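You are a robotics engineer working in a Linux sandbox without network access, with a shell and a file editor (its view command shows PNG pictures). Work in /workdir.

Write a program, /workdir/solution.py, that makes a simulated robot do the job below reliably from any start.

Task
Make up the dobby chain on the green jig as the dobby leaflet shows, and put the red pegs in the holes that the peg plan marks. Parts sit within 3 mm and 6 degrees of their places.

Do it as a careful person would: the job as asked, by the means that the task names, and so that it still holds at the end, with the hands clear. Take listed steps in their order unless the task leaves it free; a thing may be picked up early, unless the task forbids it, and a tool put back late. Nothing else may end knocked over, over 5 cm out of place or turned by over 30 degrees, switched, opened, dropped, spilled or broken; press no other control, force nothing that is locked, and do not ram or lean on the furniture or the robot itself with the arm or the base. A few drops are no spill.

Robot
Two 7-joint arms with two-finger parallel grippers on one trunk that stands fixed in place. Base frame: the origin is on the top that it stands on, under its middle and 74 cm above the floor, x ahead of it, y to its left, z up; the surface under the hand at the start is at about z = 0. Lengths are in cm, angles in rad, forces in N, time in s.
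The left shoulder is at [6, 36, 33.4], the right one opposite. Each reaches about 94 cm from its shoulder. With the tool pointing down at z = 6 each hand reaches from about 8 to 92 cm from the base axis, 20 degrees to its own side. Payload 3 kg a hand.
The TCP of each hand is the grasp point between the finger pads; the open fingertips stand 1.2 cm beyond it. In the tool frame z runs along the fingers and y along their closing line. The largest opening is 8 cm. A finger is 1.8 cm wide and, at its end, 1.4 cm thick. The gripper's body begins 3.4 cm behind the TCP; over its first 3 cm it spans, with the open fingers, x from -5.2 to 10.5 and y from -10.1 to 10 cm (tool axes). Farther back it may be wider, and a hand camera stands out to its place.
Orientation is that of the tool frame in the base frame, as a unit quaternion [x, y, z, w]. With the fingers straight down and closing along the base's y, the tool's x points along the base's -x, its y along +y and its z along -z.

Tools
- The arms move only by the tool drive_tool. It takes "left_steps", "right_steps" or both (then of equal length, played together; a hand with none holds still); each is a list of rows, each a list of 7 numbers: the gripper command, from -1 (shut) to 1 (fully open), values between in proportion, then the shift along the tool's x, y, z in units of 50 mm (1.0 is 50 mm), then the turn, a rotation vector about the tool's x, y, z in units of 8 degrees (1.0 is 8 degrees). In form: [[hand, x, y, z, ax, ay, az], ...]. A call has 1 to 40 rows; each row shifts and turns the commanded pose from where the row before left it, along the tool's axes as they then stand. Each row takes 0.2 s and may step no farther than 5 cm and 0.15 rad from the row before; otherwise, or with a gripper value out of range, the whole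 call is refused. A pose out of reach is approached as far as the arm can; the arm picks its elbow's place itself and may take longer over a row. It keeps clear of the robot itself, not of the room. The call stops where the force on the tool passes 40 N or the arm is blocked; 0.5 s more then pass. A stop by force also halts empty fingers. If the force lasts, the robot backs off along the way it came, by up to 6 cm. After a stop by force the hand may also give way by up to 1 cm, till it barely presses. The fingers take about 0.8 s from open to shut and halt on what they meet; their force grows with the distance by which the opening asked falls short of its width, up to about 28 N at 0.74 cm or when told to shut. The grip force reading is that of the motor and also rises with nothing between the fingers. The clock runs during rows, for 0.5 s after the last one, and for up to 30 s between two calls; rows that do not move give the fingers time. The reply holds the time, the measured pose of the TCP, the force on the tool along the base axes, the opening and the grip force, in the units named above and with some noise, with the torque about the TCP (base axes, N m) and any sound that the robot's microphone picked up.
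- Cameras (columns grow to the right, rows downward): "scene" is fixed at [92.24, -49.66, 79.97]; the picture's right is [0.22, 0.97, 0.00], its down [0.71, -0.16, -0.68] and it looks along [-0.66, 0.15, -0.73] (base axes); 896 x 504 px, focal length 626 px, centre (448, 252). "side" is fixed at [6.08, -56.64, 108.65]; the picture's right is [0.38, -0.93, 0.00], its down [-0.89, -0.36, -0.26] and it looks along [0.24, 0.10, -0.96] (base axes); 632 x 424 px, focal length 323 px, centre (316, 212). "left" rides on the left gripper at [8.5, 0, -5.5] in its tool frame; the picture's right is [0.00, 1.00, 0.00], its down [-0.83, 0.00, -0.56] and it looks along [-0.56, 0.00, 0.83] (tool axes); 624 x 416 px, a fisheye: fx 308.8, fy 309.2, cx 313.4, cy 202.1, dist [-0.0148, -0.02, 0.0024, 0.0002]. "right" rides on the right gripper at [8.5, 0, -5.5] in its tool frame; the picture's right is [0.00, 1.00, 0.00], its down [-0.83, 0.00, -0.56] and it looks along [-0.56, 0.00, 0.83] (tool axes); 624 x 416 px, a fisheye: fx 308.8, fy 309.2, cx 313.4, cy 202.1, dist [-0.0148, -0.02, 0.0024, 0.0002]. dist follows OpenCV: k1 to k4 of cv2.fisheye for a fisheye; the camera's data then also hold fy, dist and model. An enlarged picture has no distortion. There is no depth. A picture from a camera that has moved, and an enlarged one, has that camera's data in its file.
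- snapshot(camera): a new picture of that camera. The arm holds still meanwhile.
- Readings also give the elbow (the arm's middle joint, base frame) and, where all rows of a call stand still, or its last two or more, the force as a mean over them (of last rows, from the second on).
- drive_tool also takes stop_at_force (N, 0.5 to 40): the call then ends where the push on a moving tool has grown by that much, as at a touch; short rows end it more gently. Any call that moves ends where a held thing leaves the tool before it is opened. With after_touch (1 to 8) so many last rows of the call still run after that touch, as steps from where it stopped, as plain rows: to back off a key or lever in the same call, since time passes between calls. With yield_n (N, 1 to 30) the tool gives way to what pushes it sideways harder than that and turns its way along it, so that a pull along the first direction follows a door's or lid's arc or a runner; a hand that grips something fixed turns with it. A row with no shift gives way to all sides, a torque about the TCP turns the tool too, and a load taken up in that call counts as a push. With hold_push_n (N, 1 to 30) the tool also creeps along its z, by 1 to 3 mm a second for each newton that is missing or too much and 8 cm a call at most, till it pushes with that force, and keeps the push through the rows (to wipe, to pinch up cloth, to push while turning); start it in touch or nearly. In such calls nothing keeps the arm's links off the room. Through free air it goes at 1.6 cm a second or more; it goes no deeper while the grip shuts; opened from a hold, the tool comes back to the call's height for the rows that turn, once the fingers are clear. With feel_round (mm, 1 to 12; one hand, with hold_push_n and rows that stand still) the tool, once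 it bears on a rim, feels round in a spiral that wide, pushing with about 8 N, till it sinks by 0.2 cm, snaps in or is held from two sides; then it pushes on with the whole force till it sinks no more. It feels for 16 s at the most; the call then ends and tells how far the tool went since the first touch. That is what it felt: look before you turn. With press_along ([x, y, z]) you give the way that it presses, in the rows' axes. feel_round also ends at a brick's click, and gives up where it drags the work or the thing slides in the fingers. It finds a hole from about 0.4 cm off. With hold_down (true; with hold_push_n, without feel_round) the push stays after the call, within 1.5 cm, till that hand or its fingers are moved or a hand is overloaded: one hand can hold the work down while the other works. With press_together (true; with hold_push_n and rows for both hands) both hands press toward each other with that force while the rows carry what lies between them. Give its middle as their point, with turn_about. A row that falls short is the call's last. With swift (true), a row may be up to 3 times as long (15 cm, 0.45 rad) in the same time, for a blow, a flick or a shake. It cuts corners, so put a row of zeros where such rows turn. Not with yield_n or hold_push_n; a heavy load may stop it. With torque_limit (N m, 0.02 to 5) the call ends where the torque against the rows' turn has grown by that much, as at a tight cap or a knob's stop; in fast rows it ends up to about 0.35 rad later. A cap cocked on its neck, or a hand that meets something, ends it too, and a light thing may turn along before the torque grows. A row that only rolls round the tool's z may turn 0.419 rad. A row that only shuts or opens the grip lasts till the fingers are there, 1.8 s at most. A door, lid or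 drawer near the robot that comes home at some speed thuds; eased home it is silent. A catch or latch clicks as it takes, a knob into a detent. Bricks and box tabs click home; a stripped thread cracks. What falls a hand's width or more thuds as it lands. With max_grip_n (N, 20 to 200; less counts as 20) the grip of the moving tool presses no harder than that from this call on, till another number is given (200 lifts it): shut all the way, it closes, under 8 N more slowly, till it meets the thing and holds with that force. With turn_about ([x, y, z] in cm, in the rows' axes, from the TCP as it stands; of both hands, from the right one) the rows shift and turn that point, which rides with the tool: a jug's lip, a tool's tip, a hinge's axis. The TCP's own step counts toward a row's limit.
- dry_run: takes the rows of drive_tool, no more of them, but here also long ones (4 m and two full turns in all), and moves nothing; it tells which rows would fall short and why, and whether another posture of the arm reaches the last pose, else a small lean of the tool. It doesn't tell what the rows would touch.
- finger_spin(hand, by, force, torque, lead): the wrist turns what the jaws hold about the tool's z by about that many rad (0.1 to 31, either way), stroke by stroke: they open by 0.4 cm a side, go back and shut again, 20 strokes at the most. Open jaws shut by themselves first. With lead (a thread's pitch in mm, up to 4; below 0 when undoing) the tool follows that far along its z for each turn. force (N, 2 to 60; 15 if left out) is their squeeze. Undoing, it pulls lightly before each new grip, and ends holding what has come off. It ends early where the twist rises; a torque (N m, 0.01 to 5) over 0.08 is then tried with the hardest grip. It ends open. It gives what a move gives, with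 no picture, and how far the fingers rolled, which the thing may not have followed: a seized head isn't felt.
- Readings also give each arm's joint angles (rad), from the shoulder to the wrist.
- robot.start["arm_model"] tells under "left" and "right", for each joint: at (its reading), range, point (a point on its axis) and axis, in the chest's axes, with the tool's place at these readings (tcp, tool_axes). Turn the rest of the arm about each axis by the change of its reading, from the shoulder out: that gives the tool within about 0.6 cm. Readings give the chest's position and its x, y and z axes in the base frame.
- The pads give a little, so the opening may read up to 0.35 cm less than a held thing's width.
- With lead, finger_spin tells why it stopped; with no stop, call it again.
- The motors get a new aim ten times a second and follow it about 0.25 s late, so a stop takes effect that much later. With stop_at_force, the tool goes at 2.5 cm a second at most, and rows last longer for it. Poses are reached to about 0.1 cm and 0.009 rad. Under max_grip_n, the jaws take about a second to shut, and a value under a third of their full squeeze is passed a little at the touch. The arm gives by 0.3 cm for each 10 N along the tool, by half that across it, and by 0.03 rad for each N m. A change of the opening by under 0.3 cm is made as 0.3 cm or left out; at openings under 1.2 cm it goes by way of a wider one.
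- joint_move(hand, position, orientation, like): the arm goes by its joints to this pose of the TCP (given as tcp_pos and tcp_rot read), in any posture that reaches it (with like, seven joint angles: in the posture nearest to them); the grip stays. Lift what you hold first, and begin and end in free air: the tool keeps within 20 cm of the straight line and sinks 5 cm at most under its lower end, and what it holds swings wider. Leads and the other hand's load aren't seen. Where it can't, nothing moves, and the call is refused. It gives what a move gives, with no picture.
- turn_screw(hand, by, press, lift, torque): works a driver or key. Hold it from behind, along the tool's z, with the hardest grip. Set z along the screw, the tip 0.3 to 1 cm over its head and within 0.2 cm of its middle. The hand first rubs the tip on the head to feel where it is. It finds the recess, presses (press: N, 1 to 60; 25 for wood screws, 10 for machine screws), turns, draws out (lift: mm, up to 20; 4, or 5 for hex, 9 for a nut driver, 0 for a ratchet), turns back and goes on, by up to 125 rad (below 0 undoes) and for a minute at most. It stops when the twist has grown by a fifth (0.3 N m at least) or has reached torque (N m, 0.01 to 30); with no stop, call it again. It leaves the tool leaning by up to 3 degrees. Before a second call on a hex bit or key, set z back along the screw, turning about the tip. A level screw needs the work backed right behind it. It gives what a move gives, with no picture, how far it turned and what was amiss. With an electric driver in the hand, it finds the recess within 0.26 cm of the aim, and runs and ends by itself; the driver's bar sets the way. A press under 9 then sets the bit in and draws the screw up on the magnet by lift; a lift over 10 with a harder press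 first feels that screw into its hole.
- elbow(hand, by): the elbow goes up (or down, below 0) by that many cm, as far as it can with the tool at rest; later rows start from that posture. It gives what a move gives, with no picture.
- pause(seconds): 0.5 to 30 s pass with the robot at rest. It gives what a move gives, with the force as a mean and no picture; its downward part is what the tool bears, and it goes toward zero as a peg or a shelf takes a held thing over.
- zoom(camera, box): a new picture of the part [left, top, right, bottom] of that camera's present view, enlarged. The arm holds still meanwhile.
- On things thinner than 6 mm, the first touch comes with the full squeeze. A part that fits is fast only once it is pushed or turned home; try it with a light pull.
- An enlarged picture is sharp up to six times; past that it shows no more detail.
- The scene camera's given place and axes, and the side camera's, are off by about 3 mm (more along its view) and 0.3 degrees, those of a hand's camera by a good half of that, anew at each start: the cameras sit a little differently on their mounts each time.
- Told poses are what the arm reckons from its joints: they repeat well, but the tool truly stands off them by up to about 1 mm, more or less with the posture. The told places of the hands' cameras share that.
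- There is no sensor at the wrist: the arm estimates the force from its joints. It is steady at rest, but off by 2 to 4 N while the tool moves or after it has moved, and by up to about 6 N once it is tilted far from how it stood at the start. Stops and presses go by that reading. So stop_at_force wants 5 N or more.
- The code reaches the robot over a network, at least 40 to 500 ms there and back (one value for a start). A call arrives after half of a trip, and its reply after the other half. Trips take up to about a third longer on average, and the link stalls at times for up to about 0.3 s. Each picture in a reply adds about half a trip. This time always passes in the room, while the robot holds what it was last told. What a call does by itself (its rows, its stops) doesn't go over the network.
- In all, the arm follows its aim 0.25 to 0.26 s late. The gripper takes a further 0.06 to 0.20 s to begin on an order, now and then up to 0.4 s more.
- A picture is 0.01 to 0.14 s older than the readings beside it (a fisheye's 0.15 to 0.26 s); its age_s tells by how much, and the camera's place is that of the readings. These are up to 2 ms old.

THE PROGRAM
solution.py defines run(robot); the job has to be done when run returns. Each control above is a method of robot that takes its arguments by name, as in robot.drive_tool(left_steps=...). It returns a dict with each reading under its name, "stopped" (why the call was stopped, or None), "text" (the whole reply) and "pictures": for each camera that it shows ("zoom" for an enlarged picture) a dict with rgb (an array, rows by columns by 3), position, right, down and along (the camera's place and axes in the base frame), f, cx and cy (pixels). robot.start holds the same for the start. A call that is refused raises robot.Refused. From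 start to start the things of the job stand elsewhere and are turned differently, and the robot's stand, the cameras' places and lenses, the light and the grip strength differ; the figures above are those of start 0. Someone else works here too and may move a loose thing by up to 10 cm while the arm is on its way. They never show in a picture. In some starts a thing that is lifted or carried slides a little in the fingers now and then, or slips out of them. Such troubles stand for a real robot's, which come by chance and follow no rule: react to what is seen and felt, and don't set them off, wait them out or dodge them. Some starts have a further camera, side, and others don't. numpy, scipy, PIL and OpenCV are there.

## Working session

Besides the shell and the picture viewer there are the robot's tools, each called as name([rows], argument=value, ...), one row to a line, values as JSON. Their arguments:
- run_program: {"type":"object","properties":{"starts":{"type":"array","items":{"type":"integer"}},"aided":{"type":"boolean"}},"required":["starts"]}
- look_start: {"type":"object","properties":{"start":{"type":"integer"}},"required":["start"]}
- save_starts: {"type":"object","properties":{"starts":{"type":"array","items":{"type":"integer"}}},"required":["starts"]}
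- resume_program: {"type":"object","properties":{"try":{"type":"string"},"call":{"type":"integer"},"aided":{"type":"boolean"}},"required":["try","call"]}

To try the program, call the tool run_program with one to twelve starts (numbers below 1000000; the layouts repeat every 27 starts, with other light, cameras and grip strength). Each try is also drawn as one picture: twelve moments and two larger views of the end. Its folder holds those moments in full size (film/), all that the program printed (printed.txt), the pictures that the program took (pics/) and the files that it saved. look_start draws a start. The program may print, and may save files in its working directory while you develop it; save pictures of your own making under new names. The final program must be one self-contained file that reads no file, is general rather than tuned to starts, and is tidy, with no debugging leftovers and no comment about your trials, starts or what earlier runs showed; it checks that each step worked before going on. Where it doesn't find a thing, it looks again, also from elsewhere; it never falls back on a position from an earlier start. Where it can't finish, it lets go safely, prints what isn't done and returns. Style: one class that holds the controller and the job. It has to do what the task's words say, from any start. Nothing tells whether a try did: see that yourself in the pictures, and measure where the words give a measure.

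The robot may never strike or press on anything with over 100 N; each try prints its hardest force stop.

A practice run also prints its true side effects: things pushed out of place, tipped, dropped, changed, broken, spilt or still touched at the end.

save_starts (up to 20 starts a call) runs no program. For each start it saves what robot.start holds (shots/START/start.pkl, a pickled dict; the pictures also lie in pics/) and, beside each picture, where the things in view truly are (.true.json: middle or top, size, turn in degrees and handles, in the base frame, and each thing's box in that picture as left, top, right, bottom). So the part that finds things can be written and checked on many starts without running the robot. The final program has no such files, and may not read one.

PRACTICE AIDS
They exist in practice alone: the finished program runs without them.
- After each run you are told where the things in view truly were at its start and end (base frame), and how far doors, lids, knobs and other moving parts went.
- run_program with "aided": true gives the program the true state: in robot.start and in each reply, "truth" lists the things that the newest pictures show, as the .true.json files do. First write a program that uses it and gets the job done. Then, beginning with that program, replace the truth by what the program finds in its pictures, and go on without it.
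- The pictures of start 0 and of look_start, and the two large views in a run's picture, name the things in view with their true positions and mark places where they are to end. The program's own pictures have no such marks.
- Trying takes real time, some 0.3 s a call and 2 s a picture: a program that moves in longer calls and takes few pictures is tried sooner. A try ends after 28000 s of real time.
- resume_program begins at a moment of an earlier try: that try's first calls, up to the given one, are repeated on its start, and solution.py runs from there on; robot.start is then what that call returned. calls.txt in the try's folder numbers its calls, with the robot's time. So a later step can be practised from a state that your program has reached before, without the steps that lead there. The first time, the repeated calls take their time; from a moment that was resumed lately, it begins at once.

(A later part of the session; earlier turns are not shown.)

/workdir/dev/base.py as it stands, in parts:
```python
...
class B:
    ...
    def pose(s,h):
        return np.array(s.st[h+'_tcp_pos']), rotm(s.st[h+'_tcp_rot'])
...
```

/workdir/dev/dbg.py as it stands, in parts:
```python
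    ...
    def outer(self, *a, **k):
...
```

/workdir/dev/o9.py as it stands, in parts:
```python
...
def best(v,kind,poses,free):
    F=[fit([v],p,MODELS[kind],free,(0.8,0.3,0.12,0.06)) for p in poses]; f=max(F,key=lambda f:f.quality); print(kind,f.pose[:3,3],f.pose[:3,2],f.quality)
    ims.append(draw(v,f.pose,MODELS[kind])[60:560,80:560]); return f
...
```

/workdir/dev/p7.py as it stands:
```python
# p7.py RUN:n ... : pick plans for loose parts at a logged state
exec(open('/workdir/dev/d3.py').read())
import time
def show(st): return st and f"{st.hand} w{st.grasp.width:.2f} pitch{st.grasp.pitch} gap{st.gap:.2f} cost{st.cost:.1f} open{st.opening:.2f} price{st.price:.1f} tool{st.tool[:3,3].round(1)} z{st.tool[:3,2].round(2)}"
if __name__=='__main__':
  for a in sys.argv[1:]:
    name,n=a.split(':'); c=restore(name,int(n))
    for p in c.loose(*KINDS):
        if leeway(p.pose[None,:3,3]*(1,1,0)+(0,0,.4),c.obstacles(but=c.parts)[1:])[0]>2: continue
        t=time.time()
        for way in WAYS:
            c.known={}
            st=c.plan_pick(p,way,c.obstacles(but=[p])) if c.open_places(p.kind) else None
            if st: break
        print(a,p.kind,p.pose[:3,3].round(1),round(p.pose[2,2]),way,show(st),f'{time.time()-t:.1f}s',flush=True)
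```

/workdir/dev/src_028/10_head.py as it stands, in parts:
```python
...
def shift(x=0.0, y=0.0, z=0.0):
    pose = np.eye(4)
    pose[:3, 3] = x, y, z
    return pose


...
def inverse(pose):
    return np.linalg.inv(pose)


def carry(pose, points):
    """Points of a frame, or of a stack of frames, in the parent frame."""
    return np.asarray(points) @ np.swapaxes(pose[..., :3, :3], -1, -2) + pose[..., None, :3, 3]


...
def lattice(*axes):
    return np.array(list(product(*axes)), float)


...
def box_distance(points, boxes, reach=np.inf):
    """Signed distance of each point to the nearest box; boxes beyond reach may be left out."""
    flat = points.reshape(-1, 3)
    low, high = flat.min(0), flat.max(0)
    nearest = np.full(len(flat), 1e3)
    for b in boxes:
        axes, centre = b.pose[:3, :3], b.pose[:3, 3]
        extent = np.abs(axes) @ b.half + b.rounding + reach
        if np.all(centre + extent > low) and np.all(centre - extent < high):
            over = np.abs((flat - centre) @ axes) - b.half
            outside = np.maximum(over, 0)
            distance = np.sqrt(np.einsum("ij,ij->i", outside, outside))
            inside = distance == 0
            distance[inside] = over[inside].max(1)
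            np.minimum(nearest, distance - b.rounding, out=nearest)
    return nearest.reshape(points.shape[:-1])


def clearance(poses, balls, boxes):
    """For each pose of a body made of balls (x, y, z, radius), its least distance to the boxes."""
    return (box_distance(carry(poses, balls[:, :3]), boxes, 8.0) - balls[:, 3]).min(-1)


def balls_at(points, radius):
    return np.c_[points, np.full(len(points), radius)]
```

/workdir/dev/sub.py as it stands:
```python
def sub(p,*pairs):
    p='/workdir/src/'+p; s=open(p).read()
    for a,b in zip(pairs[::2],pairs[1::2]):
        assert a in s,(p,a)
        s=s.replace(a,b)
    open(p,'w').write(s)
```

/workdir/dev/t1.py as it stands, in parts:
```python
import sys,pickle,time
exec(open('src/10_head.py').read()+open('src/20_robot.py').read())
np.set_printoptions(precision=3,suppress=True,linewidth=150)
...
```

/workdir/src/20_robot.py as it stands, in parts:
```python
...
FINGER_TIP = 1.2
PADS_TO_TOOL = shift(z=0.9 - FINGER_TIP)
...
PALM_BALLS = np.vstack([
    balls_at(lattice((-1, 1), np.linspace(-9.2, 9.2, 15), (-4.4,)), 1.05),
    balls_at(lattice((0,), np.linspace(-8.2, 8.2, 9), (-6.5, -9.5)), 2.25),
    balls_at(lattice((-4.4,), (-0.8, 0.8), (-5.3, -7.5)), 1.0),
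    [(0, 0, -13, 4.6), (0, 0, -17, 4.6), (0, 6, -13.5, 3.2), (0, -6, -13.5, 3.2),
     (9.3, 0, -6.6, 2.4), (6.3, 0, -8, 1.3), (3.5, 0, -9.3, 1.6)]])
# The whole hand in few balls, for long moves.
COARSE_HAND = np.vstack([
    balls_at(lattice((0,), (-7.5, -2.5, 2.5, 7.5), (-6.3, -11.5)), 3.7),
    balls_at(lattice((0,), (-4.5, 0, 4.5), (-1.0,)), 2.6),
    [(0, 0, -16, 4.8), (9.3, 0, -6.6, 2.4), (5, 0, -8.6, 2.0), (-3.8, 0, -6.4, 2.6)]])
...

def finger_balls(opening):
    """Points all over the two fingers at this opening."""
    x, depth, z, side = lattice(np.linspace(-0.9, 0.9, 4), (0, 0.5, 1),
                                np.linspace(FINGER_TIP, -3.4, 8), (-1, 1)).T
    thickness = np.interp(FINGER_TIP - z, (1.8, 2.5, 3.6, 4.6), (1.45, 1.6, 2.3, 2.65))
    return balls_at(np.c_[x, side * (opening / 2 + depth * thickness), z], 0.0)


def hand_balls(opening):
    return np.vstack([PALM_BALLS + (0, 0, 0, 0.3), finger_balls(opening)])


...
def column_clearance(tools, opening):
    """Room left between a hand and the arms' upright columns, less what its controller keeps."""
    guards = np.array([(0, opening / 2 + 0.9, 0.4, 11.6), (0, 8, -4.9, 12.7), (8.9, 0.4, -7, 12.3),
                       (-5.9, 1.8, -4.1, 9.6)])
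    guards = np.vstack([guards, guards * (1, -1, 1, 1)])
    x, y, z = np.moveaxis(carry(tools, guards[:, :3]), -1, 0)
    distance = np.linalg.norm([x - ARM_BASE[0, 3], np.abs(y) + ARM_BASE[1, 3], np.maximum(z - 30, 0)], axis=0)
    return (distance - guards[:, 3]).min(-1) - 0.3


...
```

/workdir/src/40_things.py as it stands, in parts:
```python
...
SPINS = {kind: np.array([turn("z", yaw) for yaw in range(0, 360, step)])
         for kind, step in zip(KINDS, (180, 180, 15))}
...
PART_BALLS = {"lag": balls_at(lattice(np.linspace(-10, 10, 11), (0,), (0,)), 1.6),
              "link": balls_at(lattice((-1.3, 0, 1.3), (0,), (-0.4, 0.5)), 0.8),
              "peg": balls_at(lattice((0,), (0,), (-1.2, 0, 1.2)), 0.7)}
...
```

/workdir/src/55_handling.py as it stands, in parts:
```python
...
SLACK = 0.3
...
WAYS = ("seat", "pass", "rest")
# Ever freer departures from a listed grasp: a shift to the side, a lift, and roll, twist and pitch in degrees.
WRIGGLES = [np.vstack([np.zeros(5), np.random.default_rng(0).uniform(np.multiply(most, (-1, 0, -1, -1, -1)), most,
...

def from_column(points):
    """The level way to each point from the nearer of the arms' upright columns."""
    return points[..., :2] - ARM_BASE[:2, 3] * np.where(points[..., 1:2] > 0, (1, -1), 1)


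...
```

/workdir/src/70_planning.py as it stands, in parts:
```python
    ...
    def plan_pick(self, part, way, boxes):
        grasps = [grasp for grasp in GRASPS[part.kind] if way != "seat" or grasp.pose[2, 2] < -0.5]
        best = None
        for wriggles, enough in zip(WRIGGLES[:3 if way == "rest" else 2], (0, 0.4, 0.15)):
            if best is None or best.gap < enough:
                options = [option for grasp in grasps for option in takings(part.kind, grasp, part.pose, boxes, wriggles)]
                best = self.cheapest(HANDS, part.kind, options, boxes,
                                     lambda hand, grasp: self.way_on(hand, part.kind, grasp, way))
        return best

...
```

```bash
cd /workdir && grep -n "finger_balls\|hand_balls" src/*.py | cut -c1-150; python3 - <<'E'
exec(open('dev/sub.py').read())
sub('10_head.py','''    return (box_distance(carry(poses, balls[:, :3]), boxes, 8.0) - balls[:, 3]).min(-1)''',
'''    return (box_distance(carry(poses, balls[..., :3]), boxes, 8.0) - balls[..., 3]).min(-1)''')
sub('20_robot.py','''def finger_balls(opening):
    """Points all over the two fingers at this opening."""
    x, depth, z, side = lattice(np.linspace(-0.9, 0.9, 4), (0, 0.5, 1),
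                                np.linspace(FINGER_TIP, -3.4, 8), (-1, 1)).T
    thickness = np.interp(FINGER_TIP - z, (1.8, 2.5, 3.6, 4.6), (1.45, 1.6, 2.3, 2.65))
    return balls_at(np.c_[x, side * (opening / 2 + depth * thickness), z], 0.0)


def hand_balls(opening):
    return np.vstack([PALM_BALLS + (0, 0, 0, 0.3), finger_balls(opening)])
''','''def spread(opening, fixed, moving):
    """The balls of a hand, given on one side and with the fingers shut, at an opening or at each of several."""
    balls = np.vstack([fixed, moving, moving * (1, -1, 1, 1)])
    sides = np.repeat((0, 0.5, -0.5), (len(fixed), len(moving), len(moving)))
    return balls + np.multiply.outer(opening, np.outer(sides, (0, 1, 0, 0)))


def finger_balls(opening):
    return spread(opening, np.zeros((0, 4)), FINGER_BALLS)


def hand_balls(opening):
    return spread(opening, PALM_BALLS + (0, 0, 0, 0.3), FINGER_BALLS)
''','''# The whole hand in few balls''','''# Points all over one finger, which thickens toward its root.
FINGER_BALLS = np.array([(x, depth * np.interp(z, (-3.4, -2.4, -1.3, -0.6), (2.65, 2.3, 1.6, 1.45)), z, 0)
                         for x, depth, z in lattice((-0.9, -0.3, 0.3, 0.9), (0, 0.5, 1), np.linspace(FINGER_TIP, -3.4, 8))])
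# The whole hand in few balls''','''    guards = np.array([(0, opening / 2 + 0.9, 0.4, 11.6), (0, 8, -4.9, 12.7), (8.9, 0.4, -7, 12.3),
                       (-5.9, 1.8, -4.1, 9.6)])
    guards = np.vstack([guards, guards * (1, -1, 1, 1)])
    x, y, z = np.moveaxis(carry(tools, guards[:, :3]), -1, 0)
''','''    palm = np.array([(0, 8, -4.9, 12.7), (8.9, 0.4, -7, 12.3), (-5.9, 1.8, -4.1, 9.6)])
    guards = spread(opening, np.vstack([palm, palm * (1, -1, 1, 1)]), np.array([(0, 0.9, 0.4, 11.6)]))
    x, y, z = np.moveaxis(carry(tools, guards[..., :3]), -1, 0)
''','''(distance - guards[:, 3]).min(-1) - 0.3''','''(distance - guards[..., 3]).min(-1) - 0.3''')
s=open('src/55_handling.py').read()
a=s.index('# Ever freer departures'); b=s.index('def from_column(')
new='''# The most that the hand departs from a listed grasp: a shift to the side, a lift, and roll, twist and pitch.
WRIGGLES = {"seat": (0.3, 0.4, 13, 6, 3), "pass": (0.3, 0.4, 13, 6, 3), "rest": (0.65, 0.4, 15, 25, 7)}


def laden(kind, grasp):
    """The hand with a part in it, as balls in the tool frame."""
    balls = PART_BALLS[kind]
    return np.vstack([COARSE_HAND, np.c_[carry(inverse(grasp.pose), balls[:, :3]), balls[:, 3]]])


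def spare_room(tools, opening, boxes):
    """For each tool pose, the least of the margins to the boxes, to the columns and to too flat a slant."""
    return np.min([clearance(tools, hand_balls(opening), boxes), column_clearance(tools, opening + 1),
                   -5 * (0.5 + tools[:, 2, 2])], 0)


def gaps_and_costs(tools, opening, boxes):
    """For each tool pose, the room at the sides of the hand and a cost."""
    gaps = np.minimum(clearance(shift(z=0.7) @ tools, hand_balls(opening), boxes), 1.0)
    return gaps, 8 * np.maximum(0.7 - gaps, 0) ** 2 + 1.5 * (1 + tools[:, 2, 2])


def placings(kind, grasp, poses, boxes):
    """Options for bringing a held part into one of these poses, each with the number of its pose."""
    tools, opening = (poses[:, None] @ SPINS[kind] @ grasp.pose).reshape(-1, 4, 4), grasp.width + SLACK
    numbers = np.flatnonzero(tools[:, 2, 2] < -0.5)
    numbers = numbers[spare_room(shift(z=0.3) @ tools[numbers], opening, boxes) > 0]
    return [Record(tool=tools[n], number=n // len(SPINS[kind]), grasp=grasp, opening=opening, draw=np.zeros(3),
                   gap=gap, cost=cost) for n, gap, cost in zip(numbers, *gaps_and_costs(tools[numbers], opening, boxes))]


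def wriggled(grasp, wriggles):
    """The tool poses in the part's frame that these wriggles make of a grasp."""
    poses = np.tile(np.eye(4), (len(wriggles), 1, 1))
    poses[:, 0, 3], poses[:, 2, 3] = wriggles[:, 0], -wriggles[:, 1]
    poses[:, :3, :3] = Rotation.from_euler("XZY", wriggles[:, 2:] + (0, 0, grasp.pitch), degrees=True).as_matrix()
    return grasp.pads @ poses @ PADS_TO_TOOL


def purchase(grasp, tools):
    """For tool poses in a part's frame: how far inside both pads its faces come, and the opening needed."""
    x, y, z = np.moveaxis(carry(inverse(tools), grasp.faces), -1, 0)
    inside = np.minimum(0.9 - np.abs(x), FINGER_TIP - z)
    depth = np.minimum(np.where(y > 0, inside, -1).max(1), np.where(y < 0, inside, -1).max(1))
    return depth, 2 * np.abs(y * (np.abs(x) < 1.2)).max(1) + SLACK


def takings(kind, grasp, pose, boxes, most):
    """Options for taking a part in a grasp, each with the best wriggle within these limits.

    skew tells how a narrow part or a lag that the hand meets askew rights itself between the pads.
    """
    most = np.multiply(most, (1, 1, 1, 0 if kind == "lag" else 0.6 if grasp.width > 3 else 1, 1))
    spun = pose @ SPINS[kind]
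    spun = spun[(spun @ grasp.pose)[:, 2, 2] < -0.4]
    spun = spun[spare_room(spun @ grasp.pose, grasp.width + SLACK, boxes) > -1.3 * most.any()]
    random, options = np.random.default_rng(0), []
    usual = min(purchase(grasp, grasp.pose[None])[0][0], 0.55)
    for part in spun:
        wriggle = np.zeros(5)
        for size in (1, 0.5, 0.3, 0.15) if most.any() else (0,):
            steps = np.vstack([np.zeros(5), size * most * random.uniform(-1, 1, (30 if size else 0, 5))])
            wriggles = np.clip(wriggle + steps, most * (-1, 0, -1, -1, -1), most)
            relative = wriggled(grasp, wriggles)
            depths, openings = purchase(grasp, relative)
            spare = np.minimum(spare_room(part @ relative, openings, boxes), depths - 0.2)
            gaps, costs = gaps_and_costs(part @ relative, openings, boxes)
            costs += np.abs(wriggles) @ (2, 2, 0.2, 0.12, 0.02) + 10 * np.maximum(usual - depths, 0)
            n = np.argmin(costs + (spare < 0) * (20 - 100 * spare))
            wriggle = wriggles[n]
        if spare[n] >= 0:
            flush = wriggled(grasp, wriggle[None] * (1, 1, grasp.width > 3, grasp.width > 3, 1))[0]
            options.append(Record(tool=part @ relative[n], grasp=grasp, skew=inverse(flush) @ relative[n],
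                                  opening=openings[n], draw=np.zeros(3), gap=gaps[n], cost=costs[n]))
    return options


'''
open('src/55_handling.py','w').write(s[:a]+new+s[b:])
sub('10_head.py','''    low, high = flat.min(0), flat.max(0)
''','''    low, high = flat.min(0, initial=np.inf), flat.max(0, initial=-np.inf)
''')
sub('70_planning.py','''        for wriggles, enough in zip(WRIGGLES[:3 if way == "rest" else 2], (0, 0.4, 0.15)):
            if best is None or best.gap < enough:
                options = [option for grasp in grasps for option in takings(part.kind, grasp, part.pose, boxes, wriggles)]
''','''        for most in (np.zeros(5), WRIGGLES[way]):
            if best is None or best.gap < 0.4:
                options = [option for grasp in grasps for option in takings(part.kind, grasp, part.pose, boxes, most)]
''')
E
python3 dev/p7.py 028_start30:874 028_start35:964 028_start35:1026 028_start39:428 028_start39:615
```

```text
src/20_robot.py:74:def finger_balls(opening):
src/20_robot.py:82:def hand_balls(opening):
src/20_robot.py:83:    return np.vstack([PALM_BALLS + (0, 0, 0, 0.3), finger_balls(opening)])
src/55_handling.py:29:    balls = hand_balls(opening)
src/55_handling.py:116:    balls, options = hand_balls(8.0), []
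src/55_handling.py:120:        tools[:, 2, 3] = spot[2] - carry(attitudes, finger_balls(8.0)[:, :3])[..., 2].min(1)
src/55_handling.py:173:    balls = np.vstack([hand_balls(grasp.width + 1.2), finger_balls(grasp.width)])
src/70_planning.py:11:        balls = hand_balls(option.opening)
src/80_job.py:203:            if not (clearance(tool, hand_balls(self.width(hand) + 1), self.obstacles()) > 0
028_start30:874 peg [ 34.3 -15.6   0.6] 0 rest None 2.7s
028_start35:964 peg [ 15.  -28.5   1.8] 1 seat left w1.20 pitch54 gap1.00 cost1.5 open1.52 price9.5 tool[ 15.2 -28.2   3.5] z[-0.63 -0.54 -0.56] 1.1s
028_start35:1026 peg [ 16.  -30.8   0.6] 0 rest None 0.4s
028_start39:428 link [  5.  -23.    1.1] 1 rest None 1.5s
028_start39:428 link [ 10.5 -23.9   1.1] 1 seat left w4.00 pitch44 gap1.00 cost1.8 open4.46 price12.3 tool[ 10.8 -23.5   3. ] z[-0.51 -0.53 -0.68] 0.4s
028_start39:428 link [ 16.8 -29.2   1.1] 1 seat left w1.15 pitch-15 gap1.00 cost4.4 open2.03 price8.3 tool[ 18.2 -29.2   2.9] z[-0.29 -0.22 -0.93] 0.7s
028_start39:428 peg [ 36.9 -10.9   0.6] 0 rest None 7.4s
028_start39:615 link [  9.  -26.6   1.1] -1 rest None 0.3s
028_start39:615 peg [ 36.9 -10.9   0.6] 0 rest None 6.1s
```

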